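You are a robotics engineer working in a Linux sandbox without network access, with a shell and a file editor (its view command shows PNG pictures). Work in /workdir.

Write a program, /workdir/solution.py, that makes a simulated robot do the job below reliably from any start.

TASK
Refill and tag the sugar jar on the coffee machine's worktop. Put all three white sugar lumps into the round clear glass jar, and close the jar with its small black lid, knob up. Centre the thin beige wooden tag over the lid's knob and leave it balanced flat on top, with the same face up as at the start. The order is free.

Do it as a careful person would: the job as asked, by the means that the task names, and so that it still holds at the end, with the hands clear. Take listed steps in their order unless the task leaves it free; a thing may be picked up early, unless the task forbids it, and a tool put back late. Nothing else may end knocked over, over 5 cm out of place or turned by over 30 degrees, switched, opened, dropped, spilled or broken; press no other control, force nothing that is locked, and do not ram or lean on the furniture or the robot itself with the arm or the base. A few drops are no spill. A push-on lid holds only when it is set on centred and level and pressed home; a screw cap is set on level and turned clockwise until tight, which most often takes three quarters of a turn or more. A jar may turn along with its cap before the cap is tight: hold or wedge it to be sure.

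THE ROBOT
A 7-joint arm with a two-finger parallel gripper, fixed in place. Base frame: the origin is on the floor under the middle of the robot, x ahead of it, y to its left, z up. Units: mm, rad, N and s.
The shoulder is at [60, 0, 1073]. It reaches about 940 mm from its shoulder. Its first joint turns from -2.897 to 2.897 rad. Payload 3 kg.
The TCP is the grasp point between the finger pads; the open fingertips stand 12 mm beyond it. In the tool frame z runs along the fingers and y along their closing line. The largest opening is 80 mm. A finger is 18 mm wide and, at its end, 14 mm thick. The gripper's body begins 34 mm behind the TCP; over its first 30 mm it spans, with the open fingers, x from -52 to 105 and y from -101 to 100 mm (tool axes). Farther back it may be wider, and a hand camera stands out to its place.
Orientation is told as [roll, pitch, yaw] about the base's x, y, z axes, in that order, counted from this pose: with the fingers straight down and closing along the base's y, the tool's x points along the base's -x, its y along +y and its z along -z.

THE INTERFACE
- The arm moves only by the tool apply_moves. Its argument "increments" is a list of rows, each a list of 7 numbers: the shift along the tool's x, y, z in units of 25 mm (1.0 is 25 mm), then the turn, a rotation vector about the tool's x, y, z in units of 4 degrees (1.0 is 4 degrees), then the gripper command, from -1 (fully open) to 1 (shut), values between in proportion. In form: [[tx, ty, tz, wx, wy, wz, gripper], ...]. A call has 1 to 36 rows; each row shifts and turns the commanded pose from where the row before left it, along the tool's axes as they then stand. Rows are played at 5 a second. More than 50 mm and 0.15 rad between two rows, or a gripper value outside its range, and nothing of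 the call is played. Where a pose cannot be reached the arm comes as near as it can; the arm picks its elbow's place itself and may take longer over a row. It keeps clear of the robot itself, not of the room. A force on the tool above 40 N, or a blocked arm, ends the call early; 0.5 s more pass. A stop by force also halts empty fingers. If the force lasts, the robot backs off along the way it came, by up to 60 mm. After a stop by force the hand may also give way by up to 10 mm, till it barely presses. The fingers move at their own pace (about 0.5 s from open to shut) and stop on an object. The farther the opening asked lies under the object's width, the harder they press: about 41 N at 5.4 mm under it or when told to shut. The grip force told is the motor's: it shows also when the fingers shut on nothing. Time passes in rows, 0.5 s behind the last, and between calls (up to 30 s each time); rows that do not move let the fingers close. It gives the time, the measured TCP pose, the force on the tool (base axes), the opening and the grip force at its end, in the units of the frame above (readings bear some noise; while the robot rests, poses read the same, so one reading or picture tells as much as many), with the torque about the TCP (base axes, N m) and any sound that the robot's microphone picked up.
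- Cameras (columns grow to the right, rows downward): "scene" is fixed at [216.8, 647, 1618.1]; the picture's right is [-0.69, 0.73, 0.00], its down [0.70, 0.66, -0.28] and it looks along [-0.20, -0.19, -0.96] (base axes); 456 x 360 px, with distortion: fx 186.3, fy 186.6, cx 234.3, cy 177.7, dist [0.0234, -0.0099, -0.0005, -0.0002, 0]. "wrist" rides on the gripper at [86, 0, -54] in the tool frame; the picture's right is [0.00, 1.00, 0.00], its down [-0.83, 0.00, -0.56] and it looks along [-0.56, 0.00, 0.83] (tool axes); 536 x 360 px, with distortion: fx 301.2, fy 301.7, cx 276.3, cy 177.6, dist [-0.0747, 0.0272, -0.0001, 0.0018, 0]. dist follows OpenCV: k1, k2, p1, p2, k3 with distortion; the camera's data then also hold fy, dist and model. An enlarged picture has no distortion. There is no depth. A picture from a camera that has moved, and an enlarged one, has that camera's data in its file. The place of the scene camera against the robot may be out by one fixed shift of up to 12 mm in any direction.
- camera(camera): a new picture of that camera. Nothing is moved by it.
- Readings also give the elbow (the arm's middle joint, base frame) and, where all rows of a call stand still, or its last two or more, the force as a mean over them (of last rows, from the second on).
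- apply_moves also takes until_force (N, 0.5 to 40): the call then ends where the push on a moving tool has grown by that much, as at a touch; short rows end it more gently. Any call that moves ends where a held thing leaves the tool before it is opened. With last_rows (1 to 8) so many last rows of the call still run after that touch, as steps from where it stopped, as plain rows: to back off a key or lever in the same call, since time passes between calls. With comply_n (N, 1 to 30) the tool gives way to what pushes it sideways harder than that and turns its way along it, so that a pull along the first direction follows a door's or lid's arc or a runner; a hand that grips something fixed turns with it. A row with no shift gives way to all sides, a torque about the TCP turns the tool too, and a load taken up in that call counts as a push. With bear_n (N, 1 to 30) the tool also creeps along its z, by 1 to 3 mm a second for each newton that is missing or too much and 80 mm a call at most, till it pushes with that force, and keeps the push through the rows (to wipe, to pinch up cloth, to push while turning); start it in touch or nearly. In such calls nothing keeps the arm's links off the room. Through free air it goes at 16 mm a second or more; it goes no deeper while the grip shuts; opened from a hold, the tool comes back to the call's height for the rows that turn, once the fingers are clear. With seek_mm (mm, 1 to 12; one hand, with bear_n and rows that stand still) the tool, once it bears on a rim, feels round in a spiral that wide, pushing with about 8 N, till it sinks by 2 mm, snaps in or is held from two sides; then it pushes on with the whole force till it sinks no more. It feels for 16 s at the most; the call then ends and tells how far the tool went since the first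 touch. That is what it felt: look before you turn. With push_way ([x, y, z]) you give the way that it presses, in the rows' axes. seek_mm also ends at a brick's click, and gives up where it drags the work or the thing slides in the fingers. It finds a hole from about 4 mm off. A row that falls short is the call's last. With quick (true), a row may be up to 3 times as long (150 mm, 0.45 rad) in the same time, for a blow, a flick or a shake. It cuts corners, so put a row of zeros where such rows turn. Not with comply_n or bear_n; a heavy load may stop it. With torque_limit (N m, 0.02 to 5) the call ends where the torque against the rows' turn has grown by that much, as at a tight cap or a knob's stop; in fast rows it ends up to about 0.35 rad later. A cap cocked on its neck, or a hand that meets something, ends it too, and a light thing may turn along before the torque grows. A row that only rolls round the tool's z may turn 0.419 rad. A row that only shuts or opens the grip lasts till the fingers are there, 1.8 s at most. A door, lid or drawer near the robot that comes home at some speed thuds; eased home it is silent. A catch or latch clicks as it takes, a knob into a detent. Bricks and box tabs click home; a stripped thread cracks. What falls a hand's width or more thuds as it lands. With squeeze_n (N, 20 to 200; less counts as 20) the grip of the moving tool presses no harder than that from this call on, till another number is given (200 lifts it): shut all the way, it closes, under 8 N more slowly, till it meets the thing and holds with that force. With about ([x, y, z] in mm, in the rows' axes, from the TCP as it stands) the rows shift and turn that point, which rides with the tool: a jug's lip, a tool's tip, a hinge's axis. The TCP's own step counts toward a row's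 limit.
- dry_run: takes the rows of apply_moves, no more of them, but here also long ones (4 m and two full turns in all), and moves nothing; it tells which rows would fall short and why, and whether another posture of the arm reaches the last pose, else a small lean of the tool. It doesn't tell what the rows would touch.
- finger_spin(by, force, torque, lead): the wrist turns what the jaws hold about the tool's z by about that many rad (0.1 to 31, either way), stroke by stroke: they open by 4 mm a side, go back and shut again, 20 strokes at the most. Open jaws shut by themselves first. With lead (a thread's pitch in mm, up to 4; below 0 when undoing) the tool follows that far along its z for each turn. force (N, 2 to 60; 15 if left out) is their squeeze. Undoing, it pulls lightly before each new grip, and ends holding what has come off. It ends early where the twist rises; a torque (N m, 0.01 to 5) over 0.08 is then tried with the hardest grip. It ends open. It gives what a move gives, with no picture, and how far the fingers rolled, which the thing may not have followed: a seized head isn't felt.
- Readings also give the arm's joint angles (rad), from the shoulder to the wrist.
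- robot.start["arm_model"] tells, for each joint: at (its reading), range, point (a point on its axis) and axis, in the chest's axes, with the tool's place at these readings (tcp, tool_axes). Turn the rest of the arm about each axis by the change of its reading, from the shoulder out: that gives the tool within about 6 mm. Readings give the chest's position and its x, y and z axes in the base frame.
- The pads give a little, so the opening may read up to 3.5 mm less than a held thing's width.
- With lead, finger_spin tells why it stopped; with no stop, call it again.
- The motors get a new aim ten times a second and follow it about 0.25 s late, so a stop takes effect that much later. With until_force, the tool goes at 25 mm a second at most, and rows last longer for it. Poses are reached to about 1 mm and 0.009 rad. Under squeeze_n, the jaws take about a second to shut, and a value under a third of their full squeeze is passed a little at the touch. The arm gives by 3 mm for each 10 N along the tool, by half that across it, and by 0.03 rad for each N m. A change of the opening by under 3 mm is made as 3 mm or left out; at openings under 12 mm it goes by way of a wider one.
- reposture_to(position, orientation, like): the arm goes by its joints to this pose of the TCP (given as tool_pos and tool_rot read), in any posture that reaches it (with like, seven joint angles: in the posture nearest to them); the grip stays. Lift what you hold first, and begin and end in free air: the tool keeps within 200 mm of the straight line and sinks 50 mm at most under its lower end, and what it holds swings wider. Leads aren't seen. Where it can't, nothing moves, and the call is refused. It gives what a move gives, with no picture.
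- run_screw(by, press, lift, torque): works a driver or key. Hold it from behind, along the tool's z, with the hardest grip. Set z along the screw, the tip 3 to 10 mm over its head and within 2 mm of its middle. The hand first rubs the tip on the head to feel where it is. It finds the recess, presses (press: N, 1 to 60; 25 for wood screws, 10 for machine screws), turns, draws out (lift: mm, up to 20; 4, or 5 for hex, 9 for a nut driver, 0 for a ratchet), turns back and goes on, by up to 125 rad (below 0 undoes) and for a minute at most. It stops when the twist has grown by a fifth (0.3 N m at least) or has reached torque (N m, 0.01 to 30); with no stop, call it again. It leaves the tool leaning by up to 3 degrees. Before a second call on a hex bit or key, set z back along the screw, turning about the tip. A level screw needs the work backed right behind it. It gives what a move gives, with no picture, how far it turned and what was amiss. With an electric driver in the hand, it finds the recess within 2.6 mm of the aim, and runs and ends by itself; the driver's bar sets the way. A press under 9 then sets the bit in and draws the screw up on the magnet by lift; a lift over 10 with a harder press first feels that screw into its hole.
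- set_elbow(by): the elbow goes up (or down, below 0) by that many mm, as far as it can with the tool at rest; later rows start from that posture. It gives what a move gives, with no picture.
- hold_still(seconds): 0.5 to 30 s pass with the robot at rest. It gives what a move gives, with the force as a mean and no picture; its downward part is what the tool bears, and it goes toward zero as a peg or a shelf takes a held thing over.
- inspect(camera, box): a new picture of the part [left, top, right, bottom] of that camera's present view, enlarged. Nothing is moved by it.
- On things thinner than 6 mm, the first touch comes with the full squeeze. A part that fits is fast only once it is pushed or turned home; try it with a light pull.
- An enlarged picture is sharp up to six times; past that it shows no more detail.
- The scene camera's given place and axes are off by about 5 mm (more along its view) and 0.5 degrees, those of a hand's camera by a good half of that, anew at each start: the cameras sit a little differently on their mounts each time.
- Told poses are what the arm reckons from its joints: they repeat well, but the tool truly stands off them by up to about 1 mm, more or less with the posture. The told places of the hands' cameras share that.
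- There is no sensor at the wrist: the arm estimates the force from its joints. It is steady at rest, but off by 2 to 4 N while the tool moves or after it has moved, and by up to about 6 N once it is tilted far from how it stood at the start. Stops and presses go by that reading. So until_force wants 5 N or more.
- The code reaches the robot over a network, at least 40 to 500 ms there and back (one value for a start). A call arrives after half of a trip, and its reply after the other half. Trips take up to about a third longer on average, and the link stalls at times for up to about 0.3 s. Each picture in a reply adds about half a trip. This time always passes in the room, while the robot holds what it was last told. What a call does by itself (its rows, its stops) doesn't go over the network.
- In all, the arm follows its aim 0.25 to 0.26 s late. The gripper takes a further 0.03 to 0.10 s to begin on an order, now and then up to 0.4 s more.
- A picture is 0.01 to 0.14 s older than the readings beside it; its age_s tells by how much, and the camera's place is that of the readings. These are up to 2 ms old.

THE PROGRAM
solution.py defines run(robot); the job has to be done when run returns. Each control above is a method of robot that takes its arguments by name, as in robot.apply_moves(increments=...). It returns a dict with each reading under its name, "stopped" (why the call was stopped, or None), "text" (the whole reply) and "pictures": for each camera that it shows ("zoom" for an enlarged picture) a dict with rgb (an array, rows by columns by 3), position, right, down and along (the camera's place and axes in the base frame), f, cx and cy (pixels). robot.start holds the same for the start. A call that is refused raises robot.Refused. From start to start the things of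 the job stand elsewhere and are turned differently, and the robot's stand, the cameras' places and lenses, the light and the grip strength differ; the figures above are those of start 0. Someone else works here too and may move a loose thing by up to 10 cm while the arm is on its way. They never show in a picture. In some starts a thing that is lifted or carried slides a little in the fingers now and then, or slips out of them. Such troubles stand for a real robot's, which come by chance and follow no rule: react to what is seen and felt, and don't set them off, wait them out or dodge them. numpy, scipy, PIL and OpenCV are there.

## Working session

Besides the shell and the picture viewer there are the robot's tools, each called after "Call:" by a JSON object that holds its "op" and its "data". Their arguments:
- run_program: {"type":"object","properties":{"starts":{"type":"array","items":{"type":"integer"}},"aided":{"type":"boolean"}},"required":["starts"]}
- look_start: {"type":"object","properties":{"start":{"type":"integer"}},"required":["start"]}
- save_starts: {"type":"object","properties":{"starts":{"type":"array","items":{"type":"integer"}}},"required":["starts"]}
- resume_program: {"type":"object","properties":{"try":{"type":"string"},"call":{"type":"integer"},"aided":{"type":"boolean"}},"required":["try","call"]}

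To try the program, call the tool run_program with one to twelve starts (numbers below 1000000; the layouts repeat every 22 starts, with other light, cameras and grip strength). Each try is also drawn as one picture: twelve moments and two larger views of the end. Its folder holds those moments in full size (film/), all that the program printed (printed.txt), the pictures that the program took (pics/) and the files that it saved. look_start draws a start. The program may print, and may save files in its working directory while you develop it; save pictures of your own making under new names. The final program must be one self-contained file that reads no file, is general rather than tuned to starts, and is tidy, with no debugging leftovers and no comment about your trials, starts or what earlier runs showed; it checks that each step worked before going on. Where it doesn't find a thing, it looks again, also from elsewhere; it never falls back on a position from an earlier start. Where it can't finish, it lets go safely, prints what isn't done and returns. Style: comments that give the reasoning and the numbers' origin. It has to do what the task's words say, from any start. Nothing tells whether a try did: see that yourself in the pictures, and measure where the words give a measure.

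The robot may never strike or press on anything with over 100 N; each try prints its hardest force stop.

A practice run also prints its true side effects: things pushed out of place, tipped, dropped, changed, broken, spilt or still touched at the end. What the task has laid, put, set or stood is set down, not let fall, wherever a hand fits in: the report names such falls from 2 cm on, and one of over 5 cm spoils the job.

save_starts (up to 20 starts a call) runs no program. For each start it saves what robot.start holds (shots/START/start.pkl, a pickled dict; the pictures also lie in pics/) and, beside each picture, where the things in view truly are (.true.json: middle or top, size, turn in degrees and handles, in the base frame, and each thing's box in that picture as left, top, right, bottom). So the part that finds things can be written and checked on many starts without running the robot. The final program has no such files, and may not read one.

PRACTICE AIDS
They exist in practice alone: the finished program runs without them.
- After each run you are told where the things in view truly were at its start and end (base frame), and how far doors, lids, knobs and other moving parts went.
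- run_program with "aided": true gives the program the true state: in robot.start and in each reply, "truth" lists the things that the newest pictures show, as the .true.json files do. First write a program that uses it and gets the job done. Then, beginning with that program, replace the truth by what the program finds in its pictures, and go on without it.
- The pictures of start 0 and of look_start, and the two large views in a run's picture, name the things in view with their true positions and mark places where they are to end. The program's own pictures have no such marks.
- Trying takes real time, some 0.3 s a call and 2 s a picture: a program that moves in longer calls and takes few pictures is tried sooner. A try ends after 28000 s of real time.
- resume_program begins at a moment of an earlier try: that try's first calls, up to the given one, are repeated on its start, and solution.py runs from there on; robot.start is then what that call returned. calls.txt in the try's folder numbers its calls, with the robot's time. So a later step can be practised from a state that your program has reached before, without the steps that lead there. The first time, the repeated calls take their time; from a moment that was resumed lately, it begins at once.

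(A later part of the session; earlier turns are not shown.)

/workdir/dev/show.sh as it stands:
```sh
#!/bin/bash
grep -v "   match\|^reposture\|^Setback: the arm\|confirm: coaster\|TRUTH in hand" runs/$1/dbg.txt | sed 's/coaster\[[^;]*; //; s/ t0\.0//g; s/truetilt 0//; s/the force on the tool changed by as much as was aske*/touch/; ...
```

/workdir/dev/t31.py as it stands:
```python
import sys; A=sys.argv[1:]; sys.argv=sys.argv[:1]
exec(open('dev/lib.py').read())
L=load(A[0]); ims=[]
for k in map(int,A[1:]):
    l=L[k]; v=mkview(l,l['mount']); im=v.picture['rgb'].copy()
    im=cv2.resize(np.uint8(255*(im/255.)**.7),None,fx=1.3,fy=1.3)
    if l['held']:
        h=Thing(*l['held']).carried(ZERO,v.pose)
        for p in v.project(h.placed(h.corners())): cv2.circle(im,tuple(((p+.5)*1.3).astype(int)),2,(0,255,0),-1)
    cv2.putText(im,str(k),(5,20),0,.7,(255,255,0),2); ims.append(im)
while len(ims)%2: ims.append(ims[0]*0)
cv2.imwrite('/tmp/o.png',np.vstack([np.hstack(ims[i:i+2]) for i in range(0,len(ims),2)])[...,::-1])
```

Call:
{"op": "run_program", "data": {"starts": [89,93,94,96,97,87,90,92,78,79,81,71], "aided": true}}

```text
start 89: the program ran to its end; ended at 459 s after 254 calls; force stops 0; side effects: none; picture: runs/027_start89/film.png
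truly, at the start (base frame, mm): sugar lump middle [173.0, 700.0, 921.0], turned -77.0 degrees; sugar lump jar middle [204.0, 599.0, 962.0], turned -176.0 degrees; sugar lump middle [298.0, 659.0, 921.0], turned 64.0 degrees; sugar lump middle [321.0, 451.0, 921.0], turned -120.0 degrees; sugar jar lid middle [573.0, 346.0, 941.0], turned -45.0 degrees; wooden jar tag middle [408.0, 405.0, 917.0], turned 86.0 degrees; brewer pod lid middle [440.0, 581.0, 1190.0], turned to -0.0 degrees (shut 0.0, open 85.0); brewer cup size dial middle [515.0, 546.0, 1119.0], turned to 0.0 degrees (shut 0.0, open 90.0); brew button middle [383.0, 552.0, 1114.0], slid to -0.0 (shut 0.0, open 3.0); cork coaster middle [573.0, 346.0, 919.0], turned -45.0 degrees
truly, at the end (base frame, mm): sugar lump middle [196.0, 603.0, 927.0], turned -101.0 degrees; sugar lump jar middle [205.0, 599.0, 962.0], turned -178.0 degrees; sugar lump middle [231.0, 597.0, 927.0], turned -112.0 degrees; sugar lump middle [235.0, 600.0, 941.0], turned 36.0 degrees; sugar jar lid middle [204.0, 599.0, 1022.0], turned -49.0 degrees; wooden jar tag middle [204.0, 599.0, 1042.0], turned 45.0 degrees; brew button middle [383.0, 552.0, 1114.0], slid to -0.0 (shut 0.0, open 3.0); brewer pod lid middle [440.0, 581.0, 1190.0], turned to -0.0 degrees (shut 0.0, open 85.0); brewer cup size dial middle [515.0, 546.0, 1119.0], turned to 0.0 degrees (shut 0.0, open 90.0); pod coffee brewer middle [502.0, 643.0, 1043.0], turned -45.0 degrees
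truly, parts that move: brewer pod lid turns from 0 (shut) to 85 (open) degrees: -0 at the start, -0 to -0 on the way, -0 at the end; brewer cup size dial turns from 0 (shut) to 90 (open) degrees: 0 at the start, 0 to 0 on the way, 0 at the end; brew button slides from 0 (shut) to 3 (open) mm: -0 at the start, -0 to -0 on the way, -0 at the end; range back left knob turns from 0 (shut) to 270 (open) degrees: 0 at the start, 0 to 0 on the way, 0 at the end
Setback: the arm stopped in row 5: the held thing left the tool; the commanded pose is now

start 93: the program ran to its end; ended at 417 s after 215 calls; force stops 0; side effects: none; picture: runs/027_start93/film.png
truly, at the start (base frame, mm): sugar lump middle [480.0, 377.0, 921.0], turned 99.0 degrees; sugar lump jar middle [270.0, 618.0, 962.0], turned -43.0 degrees; sugar lump middle [538.0, 369.0, 921.0], turned -172.0 degrees; sugar lump middle [423.0, 627.0, 921.0], turned 18.0 degrees; sugar jar lid middle [679.0, 382.0, 941.0], turned -45.0 degrees; wooden jar tag middle [573.0, 446.0, 917.0], turned -46.0 degrees
truly, at the end (base frame, mm): sugar lump middle [275.0, 641.0, 927.0], turned 176.0 degrees; sugar lump jar middle [270.0, 619.0, 962.0], turned -42.0 degrees; sugar lump middle [291.0, 608.0, 927.0], turned -128.0 degrees; sugar lump middle [246.0, 619.0, 927.0], turned 62.0 degrees; sugar jar lid middle [271.0, 619.0, 1022.0], turned -45.0 degrees; wooden jar tag middle [270.0, 618.0, 1042.0], turned -135.0 degrees; brew button middle [489.0, 588.0, 1114.0], slid to -0.0 (shut 0.0, open 3.0); brewer pod lid middle [546.0, 617.0, 1190.0], turned to -0.0 degrees (shut 0.0, open 85.0); brewer cup size dial middle [620.0, 582.0, 1119.0], turned to 0.0 degrees (shut 0.0, open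 90.0); pod coffee brewer middle [608.0, 679.0, 1043.0], turned -45.0 degrees
truly, parts that move: brewer pod lid turns from 0 (shut) to 85 (open) degrees: -0 at the start, -0 to -0 on the way, -0 at the end; brewer cup size dial turns from 0 (shut) to 90 (open) degrees: 0 at the start, 0 to 0 on the way, 0 at the end; brew button slides from 0 (shut) to 3 (open) mm: -0 at the start, -0 to -0 on the way, -0 at the end; coffee corner cupboard right door turns from 0 (shut) to 100 (open) degrees: 0 at the start, 0 to 0 on the way, 0 at the end; range front left knob turns from 0 (shut) to 270 (open) degrees: 0 at the start, 0 to 0 on the way, 0 at the end; range back left knob turns from 0 (shut) to 270 (open) degrees: 0 at the start, 0 to 0 on the way, 0 at the end

start 94: the program ran to its end; ended at 677 s after 322 calls; force stops 1, the hardest at 40 N; side effects: none; picture: runs/027_start94/film.png
truly, at the start (base frame, mm): sugar lump middle [360.0, 315.0, 921.0], turned -40.0 degrees; sugar lump jar middle [621.0, 441.0, 962.0], turned 27.0 degrees; sugar lump middle [681.0, 385.0, 921.0], turned -135.0 degrees; sugar lump middle [519.0, 252.0, 921.0], turned -81.0 degrees; sugar jar lid middle [856.0, 64.0, 941.0], turned -45.0 degrees; wooden jar tag middle [687.0, 141.0, 917.0], turned -21.0 degrees
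truly, at the end (base frame, mm): sugar lump middle [624.0, 473.0, 929.0], turned 93.0 degrees; sugar lump jar middle [615.0, 446.0, 962.0], turned 20.0 degrees; sugar lump middle [616.0, 460.0, 938.0], turned 72.0 degrees; sugar lump middle [616.0, 447.0, 927.0], turned -114.0 degrees; sugar jar lid middle [615.0, 446.0, 1022.0], turned -89.0 degrees; wooden jar tag middle [614.0, 446.0, 1042.0], turned 157.0 degrees; brew button middle [685.0, 279.0, 1114.0], slid to -0.0 (shut 0.0, open 3.0); brewer pod lid middle [740.0, 309.0, 1198.0], turned to 6.3 degrees (shut 0.0, open 85.0); brewer cup size dial middle [817.0, 277.0, 1119.0], turned to 0.0 degrees (shut 0.0, open 90.0)
truly, parts that move: brew button slides from 0 (shut) to 3 (open) mm: -0 at the start, -0 to -0 on the way, -0 at the end; brewer pod lid turns from 0 (shut) to 85 (open) degrees: -0 at the start, -0 to 6.3 on the way, 6.3 at the end; brewer cup size dial turns from 0 (shut) to 90 (open) degrees: 0 at the start, 0 to 0 on the way, 0 at the end; coffee corner cupboard left door turns from 0 (shut) to 100 (open) degrees: 0 at the start, 0 to 0 on the way, 0 at the end; coffee corner cupboard right door turns from 0 (shut) to 100 (open) degrees: 0 at the start, 0 to 0 on the way, 0 at the end
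Setback: the tag is no longer where it was.
Setback: there is no way to look over the worktop.
Setback: there is no way to look over the worktop.
Setback: the arm stopped in row 10: the force on the tool passed its limit at 40 N (the re

start 96: the program ran to its end; ended at 422 s after 232 calls; force stops 0; side effects: none; picture: runs/027_start96/film.png
truly, at the start (base frame, mm): sugar lump jar middle [231.0, 663.0, 962.0], turned 30.0 degrees; sugar lump middle [525.0, 471.0, 921.0], turned 112.0 degrees; sugar jar lid middle [502.0, 346.0, 941.0], turned -45.0 degrees; wooden jar tag middle [351.0, 381.0, 917.0], turned -150.0 degrees; brewer cup size dial middle [444.0, 546.0, 1119.0], turned to 0.0 degrees (shut 0.0, open 90.0); brewer pod lid middle [369.0, 581.0, 1190.0], turned to -0.0 degrees (shut 0.0, open 85.0); cork coaster middle [502.0, 346.0, 919.0], turned -45.0 degrees; water pitcher middle [715.0, 540.0, 1100.0], turned -25.0 degrees; pod coffee brewer middle [431.0, 643.0, 1043.0], turned -45.0 degrees; range front left knob middle [861.0, 486.0, 1135.0], turned to 0.0 degrees (shut 0.0, open 270.0)
truly, at the end (base frame, mm): sugar lump jar middle [230.0, 663.0, 962.0], turned 30.0 degrees; sugar lump middle [240.0, 686.0, 929.0], turned 72.0 degrees; sugar lump middle [225.0, 680.0, 929.0], turned -108.0 degrees; sugar jar lid middle [230.0, 664.0, 1022.0], turned -112.0 degrees; wooden jar tag middle [230.0, 664.0, 1042.0], turned -22.0 degrees; pod coffee brewer middle [431.0, 643.0, 1043.0], turned -45.0 degrees; brewer pod lid middle [369.0, 581.0, 1190.0], turned to -0.0 degrees (shut 0.0, open 85.0); brewer cup size dial middle [444.0, 546.0, 1119.0], turned to 0.0 degrees (shut 0.0, open 90.0); brewer water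 tank middle [501.0, 713.0, 1033.0], turned -45.0 degrees; pod coffee brewer cord middle [485.0, 903.0, 951.0]; pod coffee brewer plug middle [504.0, 956.0, 1085.0], turned -45.0 degrees; cork coaster middle [502.0, 347.0, 919.0], turned -45.0 degrees
truly, parts that move: brewer cup size dial turns from 0 (shut) to 90 (open) degrees: 0 at the start, 0 to 0 on the way, 0 at the end; brewer pod lid turns from 0 (shut) to 85 (open) degrees: -0 at the start, -0 to -0 on the way, -0 at the end; range front left knob turns from 0 (shut) to 270 (open) degrees: 0 at the start, 0 to 0 on the way, 0 at the end; brew button slides from 0 (shut) to 3 (open) mm: -0 at the start, -0 to -0 on the way, -0 at the end; coffee corner cupboard left door turns from 0 (shut) to 100 (open) degrees: 0 at the start, 0 to 0 on the way, 0 at the end; coffee corner cupboard right door turns from 0 (shut) to 100 (open) degrees: 0 at the start, 0 to 0 on the way, 0 at the end

start 97: the program ran to its end; ended at 704 s after 315 calls; force stops 0; side effects: wooden jar tag is still touched; picture: runs/027_start97/film.png
truly, at the start (base frame, mm): sugar lump middle [418.0, 407.0, 921.0], turned -74.0 degrees; sugar lump jar middle [332.0, 750.0, 962.0], turned -150.0 degrees; sugar lump middle [388.0, 446.0, 921.0], turned -21.0 degrees; sugar lump middle [610.0, 477.0, 921.0], turned -177.0 degrees; sugar jar lid middle [679.0, 382.0, 941.0], turned -45.0 degrees; wooden jar tag middle [565.0, 337.0, 917.0], turned 103.0 degrees
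truly, at the end (base frame, mm): sugar lump middle [356.0, 754.0, 927.0], turned 123.0 degrees; sugar lump jar middle [332.0, 749.0, 962.0], turned -150.0 degrees; sugar lump middle [337.0, 758.0, 927.0], turned -37.0 degrees; sugar lump middle [316.0, 754.0, 929.0], turned 21.0 degrees; sugar jar lid middle [333.0, 750.0, 1022.0], turned -45.0 degrees; wooden jar tag middle [335.0, 752.0, 1057.0], turned 45.0 degrees; brew button middle [489.0, 588.0, 1114.0], slid to -0.0 (shut 0.0, open 3.0); pod coffee brewer middle [608.0, 679.0, 1043.0], turned -45.0 degrees; brewer pod lid middle [546.0, 616.0, 1190.0], turned to -0.0 degrees (shut 0.0, open 85.0); brewer water tank middle [677.0, 748.0, 1033.0], turned -45.0 degrees; pod coffee brewer cord middle [662.0, 938.0, 951.0]
truly, parts that move: brew button slides from 0 (shut) to 3 (open) mm: -0 at the start, -0 to -0 on the way, -0 at the end; brewer pod lid turns from 0 (shut) to 85 (open) degrees: -0 at the start, -0 to -0 on the way, -0 at the end; brewer cup size dial turns from 0 (shut) to 90 (open) degrees: 0 at the start, 0 to 0 on the way, 0 at the end
Setback: the jar is no longer where it was.
EXCEPTION

start 87: the program ran to its end; ended at 441 s after 236 calls; force stops 0; side effects: none; picture: runs/027_start87/film.png
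truly, at the start (base frame, mm): sugar lump middle [412.0, 286.0, 921.0], turned -131.0 degrees; sugar lump jar middle [301.0, 628.0, 962.0], turned -3.0 degrees; sugar lump middle [134.0, 552.0, 921.0], turned -169.0 degrees; sugar lump middle [563.0, 474.0, 921.0], turned -171.0 degrees; sugar jar lid middle [608.0, 311.0, 941.0], turned -45.0 degrees; wooden jar tag middle [513.0, 379.0, 917.0], turned -154.0 degrees; brew button middle [418.0, 517.0, 1114.0], slid to -0.0 (shut 0.0, open 3.0); brewer pod lid middle [475.0, 546.0, 1190.0], turned to -0.0 degrees (shut 0.0, open 85.0); brewer cup size dial middle [550.0, 511.0, 1119.0], turned to 0.0 degrees (shut 0.0, open 90.0); pod coffee brewer middle [537.0, 608.0, 1043.0], turned -45.0 degrees; cork coaster middle [608.0, 311.0, 919.0], turned -45.0 degrees
truly, at the end (base frame, mm): sugar lump middle [297.0, 604.0, 927.0], turned -162.0 degrees; sugar lump jar middle [301.0, 628.0, 962.0], turned -4.0 degrees; sugar lump middle [297.0, 628.0, 927.0], turned -174.0 degrees; sugar lump middle [319.0, 617.0, 929.0], turned 93.0 degrees; sugar jar lid middle [301.0, 628.0, 1022.0], turned -91.0 degrees; wooden jar tag middle [300.0, 627.0, 1042.0], turned 180.0 degrees; brew button middle [418.0, 517.0, 1114.0], slid to -0.0 (shut 0.0, open 3.0); brewer pod lid middle [475.0, 546.0, 1190.0], turned to -0.0 degrees (shut 0.0, open 85.0); brewer cup size dial middle [550.0, 511.0, 1119.0], turned to 0.0 degrees (shut 0.0, open 90.0); pod coffee brewer middle [537.0, 608.0, 1043.0], turned -45.0 degrees
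truly, parts that move: brew button slides from 0 (shut) to 3 (open) mm: -0 at the start, -0 to -0 on the way, -0 at the end; brewer pod lid turns from 0 (shut) to 85 (open) degrees: -0 at the start, -0 to -0 on the way, -0 at the end; brewer cup size dial turns from 0 (shut) to 90 (open) degrees: 0 at the start, 0 to 0 on the way, 0 at the end; range front left knob turns from 0 (shut) to 270 (open) degrees: 0 at the start, 0 to 0 on the way, 0 at the end; range back left knob turns from 0 (shut) to 270 (open) degrees: 0 at the start, 0 to 0 on the way, 0 at the end; coffee corner cupboard right door turns from 0 (shut) to 100 (open) degrees: 0 at the start, 0 to 0 on the way, 0 at the end
Setback: the arm stopped in row 1: the held thing left the tool; the commanded pose is now

start 90: the program ran to its end; ended at 415 s after 218 calls; force stops 0; side effects: none; picture: runs/027_start90/film.png
truly, at the start (base frame, mm): sugar lump middle [597.0, 5.0, 921.0], turned -9.0 degrees; sugar lump jar middle [575.0, 201.0, 962.0], turned 4.0 degrees; sugar lump middle [548.0, -21.0, 921.0], turned 45.0 degrees; sugar lump middle [763.0, -150.0, 921.0], turned 70.0 degrees; sugar jar lid middle [650.0, -260.0, 941.0], turned -90.0 degrees; wooden jar tag middle [500.0, -149.0, 917.0], turned -82.0 degrees; brewer pod lid middle [722.0, 0.0, 1190.0], turned to -0.0 degrees (shut 0.0, open 85.0); brew button middle [661.0, 20.0, 1114.0], slid to -0.0 (shut 0.0, open 3.0); brewer cup size dial middle [750.0, -78.0, 1119.0], turned to 0.0 degrees (shut 0.0, open 90.0); pod coffee brewer middle [810.0, 0.0, 1043.0], turned -90.0 degrees; cork coaster middle [650.0, -260.0, 919.0], turned -90.0 degrees
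truly, at the end (base frame, mm): sugar lump middle [555.0, 204.0, 927.0], turned 4.0 degrees; sugar lump jar middle [576.0, 201.0, 962.0], turned 5.0 degrees; sugar lump middle [584.0, 219.0, 927.0], turned 83.0 degrees; sugar lump middle [599.0, 201.0, 927.0], turned -179.0 degrees; sugar jar lid middle [577.0, 201.0, 1022.0], turned -87.0 degrees; wooden jar tag middle [576.0, 200.0, 1042.0], turned -180.0 degrees; brew button middle [661.0, 20.0, 1114.0], slid to -0.0 (shut 0.0, open 3.0); brewer pod lid middle [722.0, 0.0, 1190.0], turned to -0.0 degrees (shut 0.0, open 85.0); brewer cup size dial middle [750.0, -78.0, 1119.0], turned to 0.0 degrees (shut 0.0, open 90.0); pod coffee brewer middle [810.0, 0.0, 1043.0], turned -90.0 degrees
truly, parts that move: brewer pod lid turns from 0 (shut) to 85 (open) degrees: -0 at the start, -0 to -0 on the way, -0 at the end; brew button slides from 0 (shut) to 3 (open) mm: -0 at the start, -0 to -0 on the way, -0 at the end; brewer cup size dial turns from 0 (shut) to 90 (open) degrees: 0 at the start, 0 to 0 on the way, 0 at the end; range front left knob turns from 0 (shut) to 270 (open) degrees: 0 at the start, 0 to 0 on the way, 0 at the end; range back left knob turns from 0 (shut) to 270 (open) degrees: 0 at the start, 0 to 0 on the way, 0 at the end; coffee corner cupboard right door turns from 0 (shut) to 100 (open) degrees: 0 at the start, 0 to 0 on the way, 0 at the end

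start 92: the program ran to its end; ended at 511 s after 262 calls; force stops 1, the hardest at 40 N; side effects: none; picture: runs/027_start92/film.png
truly, at the start (base frame, mm): sugar lump middle [582.0, 497.0, 921.0], turned -12.0 degrees; sugar lump jar middle [269.0, 595.0, 962.0], turned -173.0 degrees; sugar lump middle [426.0, 651.0, 921.0], turned 39.0 degrees; sugar lump middle [487.0, 424.0, 921.0], turned -154.0 degrees; sugar jar lid middle [679.0, 382.0, 941.0], turned -45.0 degrees; wooden jar tag middle [593.0, 322.0, 917.0], turned -27.0 degrees; brew button middle [489.0, 588.0, 1114.0], slid to -0.0 (shut 0.0, open 3.0); brewer pod lid middle [546.0, 617.0, 1190.0], turned to -0.0 degrees (shut 0.0, open 85.0)
truly, at the end (base frame, mm): sugar lump middle [269.0, 575.0, 927.0], turned 83.0 degrees; sugar lump jar middle [269.0, 595.0, 962.0], turned -174.0 degrees; sugar lump middle [292.0, 599.0, 927.0], turned -81.0 degrees; sugar lump middle [263.0, 613.0, 927.0], turned -135.0 degrees; sugar jar lid middle [269.0, 595.0, 1022.0], turned -45.0 degrees; wooden jar tag middle [269.0, 595.0, 1042.0], turned -135.0 degrees; brew button middle [489.0, 588.0, 1114.0], slid to -0.0 (shut 0.0, open 3.0); brewer pod lid middle [546.0, 617.0, 1190.0], turned to -0.0 degrees (shut 0.0, open 85.0); brewer cup size dial middle [620.0, 582.0, 1119.0], turned to 0.0 degrees (shut 0.0, open 90.0); pod coffee brewer middle [608.0, 679.0, 1043.0], turned -45.0 degrees
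truly, parts that move: brew button slides from 0 (shut) to 3 (open) mm: -0 at the start, -0 to -0 on the way, -0 at the end; brewer pod lid turns from 0 (shut) to 85 (open) degrees: -0 at the start, -0 to -0 on the way, -0 at the end; brewer cup size dial turns from 0 (shut) to 90 (open) degrees: 0 at the start, 0 to 0 on the way, 0 at the end
Setback: the arm stopped in row 7: the force on the tool passed its limit at 40 N (the rea

start 78: the program ran to its end; ended at 538 s after 295 calls; force stops 0; side effects: none; picture: runs/027_start78/film.png
truly, at the start (base frame, mm): sugar lump middle [351.0, 623.0, 921.0], turned -31.0 degrees; sugar lump jar middle [212.0, 578.0, 962.0], turned -58.0 degrees; sugar lump middle [426.0, 335.0, 921.0], turned -37.0 degrees; sugar jar lid middle [643.0, 346.0, 941.0], turned -45.0 degrees; wooden jar tag middle [546.0, 417.0, 917.0], turned -174.0 degrees
truly, at the end (base frame, mm): sugar lump middle [213.0, 580.0, 927.0], turned 47.0 degrees; sugar lump jar middle [212.0, 579.0, 962.0], turned -60.0 degrees; sugar lump middle [214.0, 576.0, 939.0], turned -23.0 degrees; sugar lump middle [209.0, 560.0, 929.0], turned -92.0 degrees; sugar jar lid middle [212.0, 579.0, 1022.0], turned -44.0 degrees; wooden jar tag middle [212.0, 579.0, 1042.0], turned 45.0 degrees; brew button middle [429.0, 574.0, 1114.0], slid to -0.0 (shut 0.0, open 3.0); brewer pod lid middle [489.0, 597.0, 1190.0], turned to -0.0 degrees (shut 0.0, open 85.0); brewer cup size dial middle [560.0, 554.0, 1119.0], turned to 0.0 degrees (shut 0.0, open 90.0); pod coffee brewer middle [557.0, 652.0, 1043.0], turned -51.0 degrees
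truly, parts that move: brew button slides from 0 (shut) to 3 (open) mm: -0 at the start, -0 to -0 on the way, -0 at the end; brewer pod lid turns from 0 (shut) to 85 (open) degrees: -0 at the start, -0 to -0 on the way, -0 at the end; brewer cup size dial turns from 0 (shut) to 90 (open) degrees: 0 at the start, 0 to 0 on the way, 0 at the end; coffee corner cupboard right door turns from 0 (shut) to 100 (open) degrees: 0 at the start, 0 to 0 on the way, 0 at the end; range front left knob turns from 0 (shut) to 270 (open) degrees: 0 at the start, 0 to 0 on the way, 0 at the end; range back left knob turns from 0 (shut) to 270 (open) degrees: 0 at the start, 0 to 0 on the way, 0 at the end
Setback: the tag is no longer where it was.
Setback: there is no way to look over the worktop.
Setback: the arm stopped in row 9: the held thing left the tool; the commanded pose is now

start 79: the program ran to its end; ended at 399 s after 220 calls; force stops 0; side effects: none; picture: runs/027_start79/film.png
truly, at the start (base frame, mm): sugar lump middle [356.0, 769.0, 921.0], turned 123.0 degrees; sugar lump jar middle [260.0, 618.0, 962.0], turned 110.0 degrees; sugar lump middle [424.0, 462.0, 921.0], turned -131.0 degrees; sugar lump middle [608.0, 512.0, 921.0], turned -148.0 degrees; sugar jar lid middle [608.0, 382.0, 941.0], turned -45.0 degrees; wooden jar tag middle [427.0, 345.0, 917.0], turned 117.0 degrees; brew button middle [418.0, 588.0, 1114.0], slid to -0.0 (shut 0.0, open 3.0); brewer pod lid middle [475.0, 616.0, 1190.0], turned to -0.0 degrees (shut 0.0, open 85.0); brewer cup size dial middle [550.0, 581.0, 1119.0], turned to 0.0 degrees (shut 0.0, open 90.0)
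truly, at the end (base frame, mm): sugar lump middle [270.0, 626.0, 927.0], turned 141.0 degrees; sugar lump jar middle [260.0, 618.0, 962.0], turned 111.0 degrees; sugar lump middle [241.0, 631.0, 929.0], turned -140.0 degrees; sugar lump middle [253.0, 602.0, 927.0], turned 163.0 degrees; sugar jar lid middle [261.0, 619.0, 1022.0], turned -46.0 degrees; wooden jar tag middle [261.0, 619.0, 1042.0], turned 45.0 degrees; brew button middle [418.0, 588.0, 1114.0], slid to -0.0 (shut 0.0, open 3.0); brewer pod lid middle [475.0, 616.0, 1190.0], turned to -0.0 degrees (shut 0.0, open 85.0); brewer cup size dial middle [550.0, 581.0, 1119.0], turned to 0.0 degrees (shut 0.0, open 90.0); pod coffee brewer middle [537.0, 679.0, 1043.0], turned -45.0 degrees
truly, parts that move: brew button slides from 0 (shut) to 3 (open) mm: -0 at the start, -0 to -0 on the way, -0 at the end; brewer pod lid turns from 0 (shut) to 85 (open) degrees: -0 at the start, -0 to -0 on the way, -0 at the end; brewer cup size dial turns from 0 (shut) to 90 (open) degrees: 0 at the start, 0 to 0 on the way, 0 at the end; range front left knob turns from 0 (shut) to 270 (open) degrees: 0 at the start, 0 to 0 on the way, 0 at the end; range back left knob turns from 0 (shut) to 270 (open) degrees: 0 at the start, 0 to 0 on the way, 0 at the end; coffee corner cupboard right door turns from 0 (shut) to 100 (open) degrees: 0 at the start, 0 to 0 on the way, 0 at the end

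start 81: the program ran to its end; ended at 487 s after 245 calls; force stops 0; side effects: none; picture: runs/027_start81/film.png
truly, at the start (base frame, mm): sugar lump middle [427.0, 597.0, 921.0], turned 139.0 degrees; sugar lump jar middle [374.0, 695.0, 962.0], turned 105.0 degrees; sugar lump middle [586.0, 421.0, 921.0], turned -175.0 degrees; sugar lump middle [591.0, 298.0, 921.0], turned -73.0 degrees; sugar jar lid middle [679.0, 382.0, 941.0], turned -45.0 degrees; wooden jar tag middle [502.0, 378.0, 917.0], turned -139.0 degrees; brew button middle [489.0, 588.0, 1114.0], slid to -0.0 (shut 0.0, open 3.0); brewer pod lid middle [546.0, 616.0, 1190.0], turned to -0.0 degrees (shut 0.0, open 85.0)
truly, at the end (base frame, mm): sugar lump middle [384.0, 693.0, 929.0], turned 63.0 degrees; sugar lump jar middle [374.0, 695.0, 962.0], turned 105.0 degrees; sugar lump middle [393.0, 712.0, 927.0], turned 25.0 degrees; sugar lump middle [371.0, 710.0, 927.0], turned -123.0 degrees; sugar jar lid middle [374.0, 694.0, 1022.0], turned -84.0 degrees; wooden jar tag middle [373.0, 695.0, 1042.0], turned 0.0 degrees; brew button middle [489.0, 588.0, 1114.0], slid to -0.0 (shut 0.0, open 3.0); brewer pod lid middle [546.0, 616.0, 1190.0], turned to -0.0 degrees (shut 0.0, open 85.0); brewer cup size dial middle [621.0, 581.0, 1119.0], turned to 0.0 degrees (shut 0.0, open 90.0); pod coffee brewer middle [608.0, 679.0, 1043.0], turned -45.0 degrees
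truly, parts that move: brew button slides from 0 (shut) to 3 (open) mm: -0 at the start, -0 to -0 on the way, -0 at the end; brewer pod lid turns from 0 (shut) to 85 (open) degrees: -0 at the start, -0 to -0 on the way, -0 at the end; brewer cup size dial turns from 0 (shut) to 90 (open) degrees: 0 at the start, 0 to 0 on the way, 0 at the end; coffee corner cupboard right door turns from 0 (shut) to 100 (open) degrees: 0 at the start, 0 to 0 on the way, 0 at the end; range front left knob turns from 0 (shut) to 270 (open) degrees: 0 at the start, 0 to 0 on the way, 0 at the end; range back left knob turns from 0 (shut) to 270 (open) degrees: 0 at the start, 0 to 0 on the way, 0 at the end
Setback: the arm stopped in row 4: the held thing left the tool; the commanded pose is now

start 71: the program ran to its end; ended at 396 s after 222 calls; force stops 0; side effects: none; picture: runs/027_start71/film.png
truly, at the start (base frame, mm): sugar lump middle [480.0, 377.0, 921.0], turned 99.0 degrees; sugar lump jar middle [270.0, 618.0, 962.0], turned -43.0 degrees; sugar lump middle [538.0, 368.0, 921.0], turned -172.0 degrees; sugar jar lid middle [679.0, 382.0, 941.0], turned -45.0 degrees; wooden jar tag middle [573.0, 446.0, 917.0], turned -46.0 degrees; brewer pod lid middle [546.0, 616.0, 1190.0], turned to -0.0 degrees (shut 0.0, open 85.0); cork coaster middle [679.0, 382.0, 919.0], turned -45.0 degrees
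truly, at the end (base frame, mm): sugar lump middle [274.0, 613.0, 927.0], turned 137.0 degrees; sugar lump jar middle [270.0, 618.0, 962.0], turned -42.0 degrees; sugar lump middle [249.0, 630.0, 929.0], turned 150.0 degrees; sugar lump middle [289.0, 626.0, 929.0], turned 160.0 degrees; sugar jar lid middle [271.0, 619.0, 1022.0], turned -45.0 degrees; wooden jar tag middle [271.0, 618.0, 1042.0], turned -135.0 degrees; brew button middle [489.0, 588.0, 1114.0], slid to -0.0 (shut 0.0, open 3.0); brewer pod lid middle [546.0, 616.0, 1190.0], turned to -0.0 degrees (shut 0.0, open 85.0); brewer cup size dial middle [621.0, 581.0, 1119.0], turned to 0.0 degrees (shut 0.0, open 90.0); pod coffee brewer middle [608.0, 679.0, 1043.0], turned -45.0 degrees
truly, parts that move: brewer pod lid turns from 0 (shut) to 85 (open) degrees: -0 at the start, -0 to -0 on the way, -0 at the end; brew button slides from 0 (shut) to 3 (open) mm: -0 at the start, -0 to -0 on the way, -0 at the end; brewer cup size dial turns from 0 (shut) to 90 (open) degrees: 0 at the start, 0 to 0 on the way, 0 at the end; coffee corner cupboard right door turns from 0 (shut) to 100 (open) degrees: 0 at the start, 0 to 0 on the way, 0 at the end; range front left knob turns from 0 (shut) to 270 (open) degrees: 0 at the start, 0 to 0 on the way, 0 at the end; range back left knob turns from 0 (shut) to 270 (open) degrees: 0 at the start, 0 to 0 on the way, 0 at the end
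```

```bash
cd /workdir; tail -32 runs/027_start97/dbg.txt | cut -c1-220; echo ======; dev/show.sh 027_start94 '24,200p' 200
```

```text
    if self.set_on_jar(6) > 4:
       ~~~~~~~~~~~~~~~^^^
  File "solution.py", line 1899, in wrapped
    out = f(self, *a, **k)
  File "solution.py", line 1697, in set_on_jar
    self.measure_held(self.bring())
                      ~~~~~~~~~~^^
  File "solution.py", line 1690, in bring
    self.seek_jar()
    ~~~~~~~~~~~~~^^
  File "solution.py", line 1899, in wrapped
    out = f(self, *a, **k)
  File "solution.py", line 1328, in seek_jar
    found = self.find_jar([self.past_load(view) for view in self.look_round([lookout])])
  File "solution.py", line 1230, in find_jar
    return self.find_closed_jar(views)
           ~~~~~~~~~~~~~~~~~~~~^^^^^^^
  File "solution.py", line 1234, in find_closed_jar
    for lid in find_lid(views, self.room, SEAT_H):
               ~~~~~~~~^^^^^^^^^^^^^^^^^^^^^^^^^^
  File "solution.py", line 866, in find_lid
    scores = np.max([lid_scores(view, grid, mm) for view in views], axis=0)
    return _wrapreduction(a, np.maximum, 'max', axis, None, out,
                          keepdims=keepdims, initial=initial, where=where)
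    return ufunc.reduce(obj, axis, dtype, out, **passkwargs)
           ~~~~~~~~~~~~^^^^^^^^^^^^^^^^^^^^^^^^^^^^^^^^^^^^^
ValueError: zero-size array to reduction operation maximum which has no identity

cpu 54.621239985
END 
======
[116|22|246s] take_stock: jar[-223.1 86.6 0. ] y0 s0.98; lid[260.1 -0.8 8. ] y45 s1.50; tag[ 86.6 -64.4 0. ] y23 s1.00; lump[-89.7 104.3 0. ] y-1 s1.00
[116|22|246s] slide_jar: 
[118|22|261s] approach: [-92.1 103.5 19.9] [88.5 17.2 5.7] open 30 q3 0.19
[120|23|263s] confirm: lump[-90.1 104.5 0. ] y0 s1.00 err[ 0.1 0.2 -1.6] 
[130|24|283s] confirm: lump[-90.4 104. -0. ] y-0 s1.00 err[-0.4 0.1 -1.6] 
[137|24|299s] take: lump w 15.2
[138|24|305s] approach: [-223.1 86.6 83. ] [0. 0. 0.] open 30 q3 0.17
[140|25|306s] measure_jar: True jar[-223. 86.1 0. ] y0 s0.98 err[ 0.1 0. -1.6] 
[144|26|311s] measure_jar: True jar[-223.1 86.5 0. ] y-0 s1.00 err[ 0.3 0.3 -1.6] 
 TRUTH new place: lump [-234.3 111.5 7.6] tilt 90 (look 27)
 TRUTH new place: lump [-231.5 95.9 16.6] tilt 21 (look 27)
[157|29|337s] take_stock: jar[-222.9 86.7 0. ] y0 s0.99; lid[260.2 -0.6 8. ] y45 s1.50; tag[ 86.7 -64.3 0. ] y23 s1.00
[159|29|351s] approach: [-213.2 89.7 68. ] [-72.7 0. 0. ] open 75 q3 0.27
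 TRUTH new place: lump [-192.6 126.3 7.6] tilt 90 (look 31)
 TRUTH new place: jar [-179.9 100.8 1.6] tilt 0 (look 31)
 TRUTH new place: lump [-188.4 110.7 14.6] tilt 28 (look 31)
 TRUTH new place: lump [-179.9 102.2 7.6] tilt 0 (look 31)
[181|33|392s] take_stock: jar[-179.9 101. 0. ] y0 s1.00; lid[260.1 -0.6 8. ] y45 s1.51; tag[ 86.6 -64.3 0. ] y23 s1.00
[181|33|392s] slide_jar: 
[183|33|403s] approach: [260.1 -0.6 40. ] [0. 0. 0.] open 36 q3 -0.14
[185|34|405s] confirm: lid[260.1 -1. 8. ] y45 s1.73 err[-1.6 -0.9 -1.6] 
[195|35|422s] confirm: lid[260. 0.4 8. ] y45 s1.35 err[-0.7 0.2 -1.6] 
[200|35|434s] take: lid w 17.5
[202|35|446s] approach: [-179.8 101. 120.2] [-45. 0. -0.1] open 36 q3 0.11
[204|36|448s] measure_jar: True jar[-179.6 100.9 0. ] y0 s1.00 err[ 0.2 -0.1 -1.6] 
[204|36|448s] measure_held: [ 0. 0. 31.2] tilt 0.1 s0.00 err[-0. -0.2 -1.5] 
[210|37|456s] measure_held: [ 0. 0. 31.2] tilt 0.1 s0.00 err[ 0.2 0.1 -0.8] 
 [211] stop: stopped in row 12: touch [615.3, 446.3, 1033.8] w 17.5 []
[211|37|461s] set_on_jar: 0.2
 TRUTH new place: lid [-179.9 100.8 90.6] tilt 0 (look 38)
[216|38|468s] measure_jar: True lid[-180.2 100.6 89. ] y45 s0.59 err[-0.3 0. -1.6] 
[218|38|475s] approach: [ 86.6 -64.3 12. ] [-66.6 0. 0. ] open 62 q3 -0.17
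[220|39|476s] confirm: tag[ 86.8 -64.5 0. ] y24 s1.00 err[-0.1 -0.4 -1.6] 
 TRUTH new place: tag [ 17.9 -108.6 1.6] tilt 0 (look 40)
Setback: the tag is no longer where it was.
 [232] stop: stopped in row 8: touch [684.3, 137.6, 962.1] w 62.4 []
Setback: there is no way to look over the worktop.
 [234] stop: stopped in row 6: touch [680.6, 133.2, 970.3] w 62.4 []
Setback: there is no way to look over the worktop.
 [236] stop: stopped in row 10: the force on the tool passed its limit at 40 N (the [682.1, 132.7, 1004.9] w 62.4 []
[247|43|527s] take_stock: jar[-179.9 100.7 -0. ] y45 s0.00; lid[-179.9 100.7 89. ] y45 s0.77; tag[ 18.4 -109. 0. ] y24 s1.00
[249|43|540s] approach: [ 18.4 -109. 12. ] [114.2 0. 0. ] open 62 q3 -0.41
[251|44|541s] confirm: tag[ 17.7 -108.9 0. ] y24 s1.00 err[-0.3 -0. -1.6] 
[261|45|560s] confirm: tag[ 15.9 -110.1 0. ] y24 s0.94 err[-2.5 0.4 -1.6] 
 [270] stop: stopped in row 7: touch [605.1, 158.5, 926.4] w 62.4 []
[272|45|578s] take: tag w 46.9
[273|45|582s] approach: [235.9 -39.4 21. ] [148.7 -0. -0.2] open 62 q3 -0.34
[275|46|584s] measure_held: [ 2. 0. 11.5] tilt 0.5 s0.00 err[-0.2 -0.2 -0.6] 
 [280] stop: stopped in row 10: touch [807.7, 52.9, 934.0] w 46.9 []
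[284|46|606s] approach: [227.8 -51.7 12. ] [148.1 0. 0. ] open 56 q3 -0.32
 TRUTH new place: tag [235.1 -38.8 9.6] tilt 0 (look 47)
[286|47|607s] confirm: tag[234.6 -40.1 8. ] y58 s1.00 err[-1.3 -0.6 -1.6] 
[292|48|618s] confirm: tag[234.3 -40.9 8. ] y58 s1.00 err[-2. -0.9 -1.6] 
 [301] stop: stopped in row 7: touch [794.0, 49.7, 925.7] w 56.1 []
[303|48|637s] take: tag w 46.9
[305|48|651s] approach: [-166.6 106.2 129.3] [-67.5 -0.3 -0. ] open 62 q3 -0.15
[307|49|652s] measure_jar: True lid[-180.4 100.6 89. ] y45 s1.00 err[-0.5 0.2 -1.6] 
[307|49|652s] measure_held: [16. -0. 3.7] tilt 0.3 s0.00 err[ 0.1 -0.1 -0.8] 
[313|50|659s] measure_held: [16. -0. 3.7] tilt 0.3 s0.00 err[ 0. 0.1 -0.7] 
[313|50|659s] measure_jar: True lid[-180.4 100.9 89. ] y45 s0.96 err[-0.3 0.4 -1.6] 
 [314] stop: stopped in row 11: touch [629.0, 440.0, 1042.9] w 46.9 []
[314|50|663s] set_on_jar: 0.7
 TRUTH new place: tag [-180.6 100.1 126.6] tilt 0 (look 51)
[319|51|669s] confirm: tag[-180.2 100.3 125. ] y-158 s0.98 err[ 0.4 -0.2 -1.6] 
[322|52|676s] confirm: tag[-180.2 100.3 125. ] y-158 s0.98 err[ 0.4 -0.2 -1.6] 
cpu 83.393113821
END 
```

```bash
cd /workdir; grep -n -B10 -A8 "Setback" runs/027_start92/dbg.txt | cut -c1-260; echo =====; grep -n -B8 -A5 "no way to look" runs/027_start78/dbg.txt | cut -c1-220; echo ====;  grep -n -B8 -A5 "jar is no longer" runs/027_start97/dbg.txt | cut -c1-220
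```

```text
52-[149|25|296s] confirm: tag[ 242.2 -102.9    0. ] y18 t0.0 s1.00 err[-0.1  0.8  1.6] truetilt 0
53-[155|26|306s] confirm: tag[ 242.3 -102.8   -0. ] y18 t0.0 s1.00 err[0.1 0.8 1.6] truetilt 0
54-  [162] stop: stopped in row 7: the force on the tool changed by as much as was aske [593.9, 323.3, 928.5] w 62.1 []
55-[164|26|321s] take: tag w 47.1
56-[165|26|324s] approach: [252.2 -45.3  19.9] [170.1  -0.   -0. ] open 62 q3 0.24
57-  TRUTH in hand: tag [-1.   0.2 13.3] tilt 0 w 47.1 (look 27)
58-   match [-0.1  0.  -0.5] [0. 0. 0.] 0.59
59-[167|27|326s] measure_held: [-0.6  0.  11.4] tilt 0.0 s0.00 err[0.2 0.4 1.9] truetilt 0
60-[167|27|326s] confirm: coaster[260.5   0.5  -0. ] y0 t0.0 s0.71
61-  [172] stop: stopped in row 7: the force on the tool passed its limit at 40 N (the  [641.3, 356.3, 936.4] w 47.1 []
62:Setback: the arm stopped in row 7: the force on the tool passed its limit at 40 N (the readings are from after the stop); the commanded pose is now the measured one.
63-[175|27|349s] approach: [  50.  -120.6   11.4] [ 0. -0. -0.] open 61.1 q3 0.14
64-  TRUTH in hand: tag [-1.3 -0.7 13.9] tilt 1 w 47.1 (look 28)
65-  [182] stop: stopped in row 18: the force on the tool changed by as much as was ask [445.2, 446.0, 928.1] w 47.1 []
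66-[184|28|370s] put_down: 
67-  TRUTH new place: tag [  51.2 -119.6   -1.6] tilt 0 (look 29)
68-[193|31|384s] take_stock: jar[-180.2 -139.5   -0. ] y45 t0.0 s0.00; lid[-180.2 -139.5   89. ] y45 t0.0 s0.82; coaster[260.    0.9  -0. ] y0 t0.0 s0.93; tag[  50.2 -118.9    0. ] y90 t0.0 s1.00
69-[195|31|395s] approach: [  50.2 -118.9   12. ] [0.2 0.  0. ] open 62 q3 0.18
70-[197|32|397s] confirm: tag[  50.6 -119.4    0. ] y90 t0.0 s1.00 err[-0.3  0.6  1.6] truetilt 0
=====
49-[168|34|306s] set_on_jar: 0.0
50-  TRUTH new place: lid [-210.5 -141.9   87.9] tilt 0 (look 35)
51-[173|35|312s] measure_jar: True lid[-210.4 -141.3   89. ] y45 t0.0 s0.71 err[0.5 0.4 1.1] truetilt 0
52-[175|35|318s] approach: [141.3 -19.   12. ] [-39.   0.   0.] open 62 q3 0.04
53-[177|36|319s] confirm: tag[141.  -18.5   0. ] y51 t0.0 s1.00 err[1.6 0.3 1.1] truetilt 0
54-  TRUTH new place: tag [155.7 -99.   -1.1] tilt 0 (look 37)
55-Setback: the tag is no longer where it was.
56-  [189] stop: stopped in row 10: the force on the tool changed by as much as was ask [546.9, 414.0, 979.4] w 62.1 []
57:Setback: there is no way to look over the worktop.
58-[200|40|360s] take_stock: jar[-209.9 -141.1   -0. ] y45 t0.0 s0.00; lid[-209.9 -141.1   89. ] y45 t0.0 s0.93; coaster[260.6   0.5  -0. ] y0 t0.0 s0.85; tag[156.8 -98.1   0. ] y49 t0.0 s1.00
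59-[202|40|375s] approach: [156.8 -98.1  12. ] [139.   0.   0.] open 62 q3 -0.09
60-[204|41|376s] confirm: tag[155.7 -98.4   0. ] y49 t0.0 s1.00 err[0.5 0.4 1.1] truetilt 0
61-[210|42|386s] confirm: tag[155.4 -98.5  -0. ] y49 t0.0 s0.99 err[0.1 0.6 1.1] truetilt 0
62-  [219] stop: stopped in row 7: the force on the tool changed by as much as was aske [501.1, 350.6, 928.1] w 62.1 []
====
68-  TRUTH in hand: tag [14.2 -0.9 13.7] tilt 4 w 47.4 (look 38)
69-[227|38|500s] measure_jar: True lid[-244.5   15.8   89. ] y45 t0.0 s0.62 err[1.7 0.6 1.2] truetilt 0
70-   match [0.4 0.  2.4] [-0.  -3.3  0. ] 0.45
71-[227|38|500s] measure_held: [14.5 -0.   9.5] tilt 11.9 s0.00 err[ 0.9 -0.4  4.2] truetilt 4
72-  TRUTH in hand: tag [13.8 -1.1 10.5] tilt 1 w 47.4 (look 39)
73-   match [-0.   0.  -0.2] [0. 0. 0.] 0.48
74-[233|39|508s] measure_held: [14.5  0.   9.3] tilt 11.9 s0.00 err[1.1 0.4 1.3] truetilt 1
75-[233|39|508s] measure_jar: False lid[-244.5   15.8   89. ] y45 t0.0 s0.62 err[1.7 0.6 1.2] truetilt 0
76:Setback: the jar is no longer where it was.
77-[237|39|526s] approach: [  11.4 -108.6    6.1] [-45.   11.9  -0. ] open 61.4 q3 0.12
78-  TRUTH in hand: tag [14.5 -0.2 13.6] tilt 2 w 47.4 (look 40)
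79-  [248] stop: stopped in row 10: the force on the tool changed by as much as was ask [427.8, 481.5, 929.6] w 47.4 []
80-[250|40|558s] put_down: 
81-  TRUTH new place: tag [   0.6 -119.8   -1.2] tilt 0 (look 41)
```

```bash
cd /workdir; dev/show.sh 027_start97 '38,85p' 200; python3 dev/t31.py 027_start97 38 39 49 50; cat dev/mkresume.py; grep -B3 -A2 "40 N" runs/018_start54/dbg.txt | cut -c1-200; sed -n '166,174p' runs/027_start92/calls.txt
```

```text
 [166] stop: stopped in row 12: touch [332.1, 748.1, 1038.2] w 17.1 []
[166|31|373s] set_on_jar: 0.4
 TRUTH new place: lid [-245.3 14.2 87.8] tilt 0 (look 32)
[171|32|379s] measure_jar: True lid[-244.6 15. 89. ] y45 s0.78 err[1.1 0. 1.2] 
[173|32|388s] approach: [ 211.8 -111.8 12. ] [57.9 0. 0. ] open 62 q3 -0.10
[175|33|390s] confirm: tag[ 211.5 -111.5 0. ] y148 s1.00 err[0.4 0.1 1.2] 
[181|34|402s] confirm: tag[ 211.7 -111.2 -0. ] y148 s1.00 err[0.8 0.2 1.2] 
[192|34|421s] take: tag w 47.1
[193|34|426s] approach: [241.6 -43.1 20. ] [156.6 -0.1 0.1] open 62 q3 0.09
[195|35|427s] measure_held: [ 0.4 -0. 11.3] tilt 0.5 s0.00 err[1. 0. 2.1] 
 [200] stop: stopped in row 10: touch [637.1, 363.8, 935.9] w 47.1 []
[204|35|452s] approach: [236.5 -56. 13.2] [156.6 8.6 0. ] open 56 q3 0.12
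 TRUTH new place: tag [242.1 -42.4 6.8] tilt 0 (look 36)
[206|36|453s] confirm: tag[243.4 -42.4 8. ] y-114 s1.00 err[ 0.9 -0.9 1.2] 
[212|37|465s] confirm: tag[242.9 -42.4 8. ] y-113 s1.00 err[ 0.6 -0.5 1.2] 
[223|37|486s] take: tag w 47.4
[225|37|499s] approach: [-234. 4.4 129.9] [-135. 8.6 -0. ] open 62 q3 0.44
[227|38|500s] measure_jar: True lid[-244.5 15.8 89. ] y45 s0.62 err[1.7 0.6 1.2] 
[227|38|500s] measure_held: [14.5 -0. 9.5] tilt 11.9 s0.00 err[ 0.9 -0.4 4.2] truetilt 4
[233|39|508s] measure_held: [14.5 0. 9.3] tilt 11.9 s0.00 err[1.1 0.4 1.3] truetilt 1
[233|39|508s] measure_jar: False lid[-244.5 15.8 89. ] y45 s0.62 err[1.7 0.6 1.2] 
Setback: the jar is no longer where it was.
[237|39|526s] approach: [ 11.4 -108.6 6.1] [-45. 11.9 -0. ] open 61.4 q3 0.12
 [248] stop: stopped in row 10: touch [427.8, 481.5, 929.6] w 47.4 []
[250|40|558s] put_down: 
 TRUTH new place: tag [ 0.6 -119.8 -1.2] tilt 0 (look 41)
[259|43|574s] take_stock: jar[-244.5 16.7 0. ] y45 s0.00; lid[-244.5 16.7 89. ] y45 s0.89; tag[ 1.3 -118.8 0. ] y45 s1.00
[261|43|588s] approach: [ 1.3 -118.8 12. ] [134.6 0. 0. ] open 62 q3 0.18
[263|44|590s] confirm: tag[ 1.1 -119.3 0. ] y45 s1.00 err[ 0.7 -0. 1.2] 
[269|45|602s] confirm: tag[ 1.1 -119. -0. ] y45 s1.00 err[1. 0.2 1.2] 
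[280|45|621s] take: tag w 47.1
[281|45|629s] approach: [217.4 -19.4 19.9] [114.7 0.1 0.1] open 62 q3 0.05
[283|46|630s] measure_held: [ 0.6 -0. 11.2] tilt 0.2 s0.00 err[ 1.5 -0. 1.8] 
 [288] stop: stopped in row 11: touch [635.7, 398.2, 936.0] w 47.1 []
[292|46|654s] approach: [204.7 -24.9 13.2] [114.5 8.6 0. ] open 56 q3 0.02
 TRUTH new place: tag [217.3 -19.2 6.8] tilt 0 (look 47)
[294|47|656s] confirm: tag[218.2 -19.1 8. ] y25 s1.00 err[ 0.8 -0.6 1.2] 
[300|48|668s] confirm: tag[217.8 -18.8 8. ] y25 s1.00 err[ 0.7 -0.1 1.2] 
[311|48|688s] take: tag w 47.1
[313|48|701s] approach: [-244.5 1.4 130.1] [-180. 8.6 0.1] open 62 q3 0.29
[315|49|703s] measure_jar: False lid[-244.5 16.7 89. ] y45 s0.89 err[2.3 1.2 1.2] 
Traceback (most recent call last):
 File "solution.py", line 1927, in run
 try: _run(Spy(robot))
 ~~~~^^^^^^^^^^^^
 File "solution.py", line 1833, in run
 job.work()
 ~~~~~~~~^^
# usage: mkresume.py RUN START LOOK body.py  -> solution.py that rebuilds the Job's knowledge of that moment
import sys,pickle,numpy as np,glob
run,start,k,body=sys.argv[1:5]
S=pickle.load(open(f'shots/{start}/start.pkl','rb')); l=pickle.load(open(f'runs/{run}/log.pkl','rb'))[int(k)]
L=lambda x: None if x is None else np.asarray(x).tolist()
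src=''.join(open(f).read() for f in sorted(glob.glob('src/*.py')))+open('dev/aid.py').read()
src+=f'''
_chain=Chain.__init__
Chain.__init__=lambda s,st: _chain(s,{ {k:S[k] for k in ('arm_model','chest position')}!r})
def find_room(self):
    self.room=Room({L(l['room'][0])},{float(l['room'][1])}); self.mount=np.array({L(l['mount'])})
    self.things=[Thing(k,f,np.array(a),None if s is None else np.array(s)) for k,f,a,s in {[(t[0],L(t[1]),L(t[2]),L(t[3])) for t in l['things']]}]
    self.arm.rest(); self.arm.asked=self.arm.opening
Job.find_room=find_room
_init=Job.__init__
def init(self,robot):
    robot.start=robot.hold_still(seconds=0.5); _init(self,robot)
Job.__init__=init
'''+open(body).read()
open('solution.py','w').write(src)
   match [ 0.3 -0.   0.8] [-0.  -1.9 -0. ] 0.54
[248|43|454s] measure_held: [ 0.8 -0.   7.8] tilt 7.3 s0.00 err[-0.9 -0.   2.3] truetilt 3
[248|43|454s] confirm: coaster[260.    1.8  -0. ] y0 t0.0 s0.81
  [253] stop: stopped in row 4: the force on the tool passed its limit at 40 N (the  [639.3, 356.9, 937.0] w 47.5 []
Setback: the arm stopped in row 4: the force on the tool passed its limit at 40 N (the readings are from after the stop); the commanded pose is now the measured one.
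  [255] stop: stopped in row 16: the held thing left the tool; the commanded pose is [648.9, 360.1, 1011.1] w 35.3 []
Setback: the arm stopped in row 16: the held thing left the tool; the commanded pose is now the measured one.
166 325.7 s hold_still
167 325.9 s camera
168 329.4 s apply_moves
169 330.7 s hold_still
170 331.6 s apply_moves
171 332.9 s hold_still
172 335.0 s apply_moves
173 336.2 s hold_still
174 342.5 s apply_movesTraceback (most recent call last):
  File "/workdir/dev/t31.py", line 5, in <module>
    l=L[k]; v=mkview(l,l['mount']); im=v.picture['rgb'].copy()
      ~^^^
IndexError: list index out of range
```

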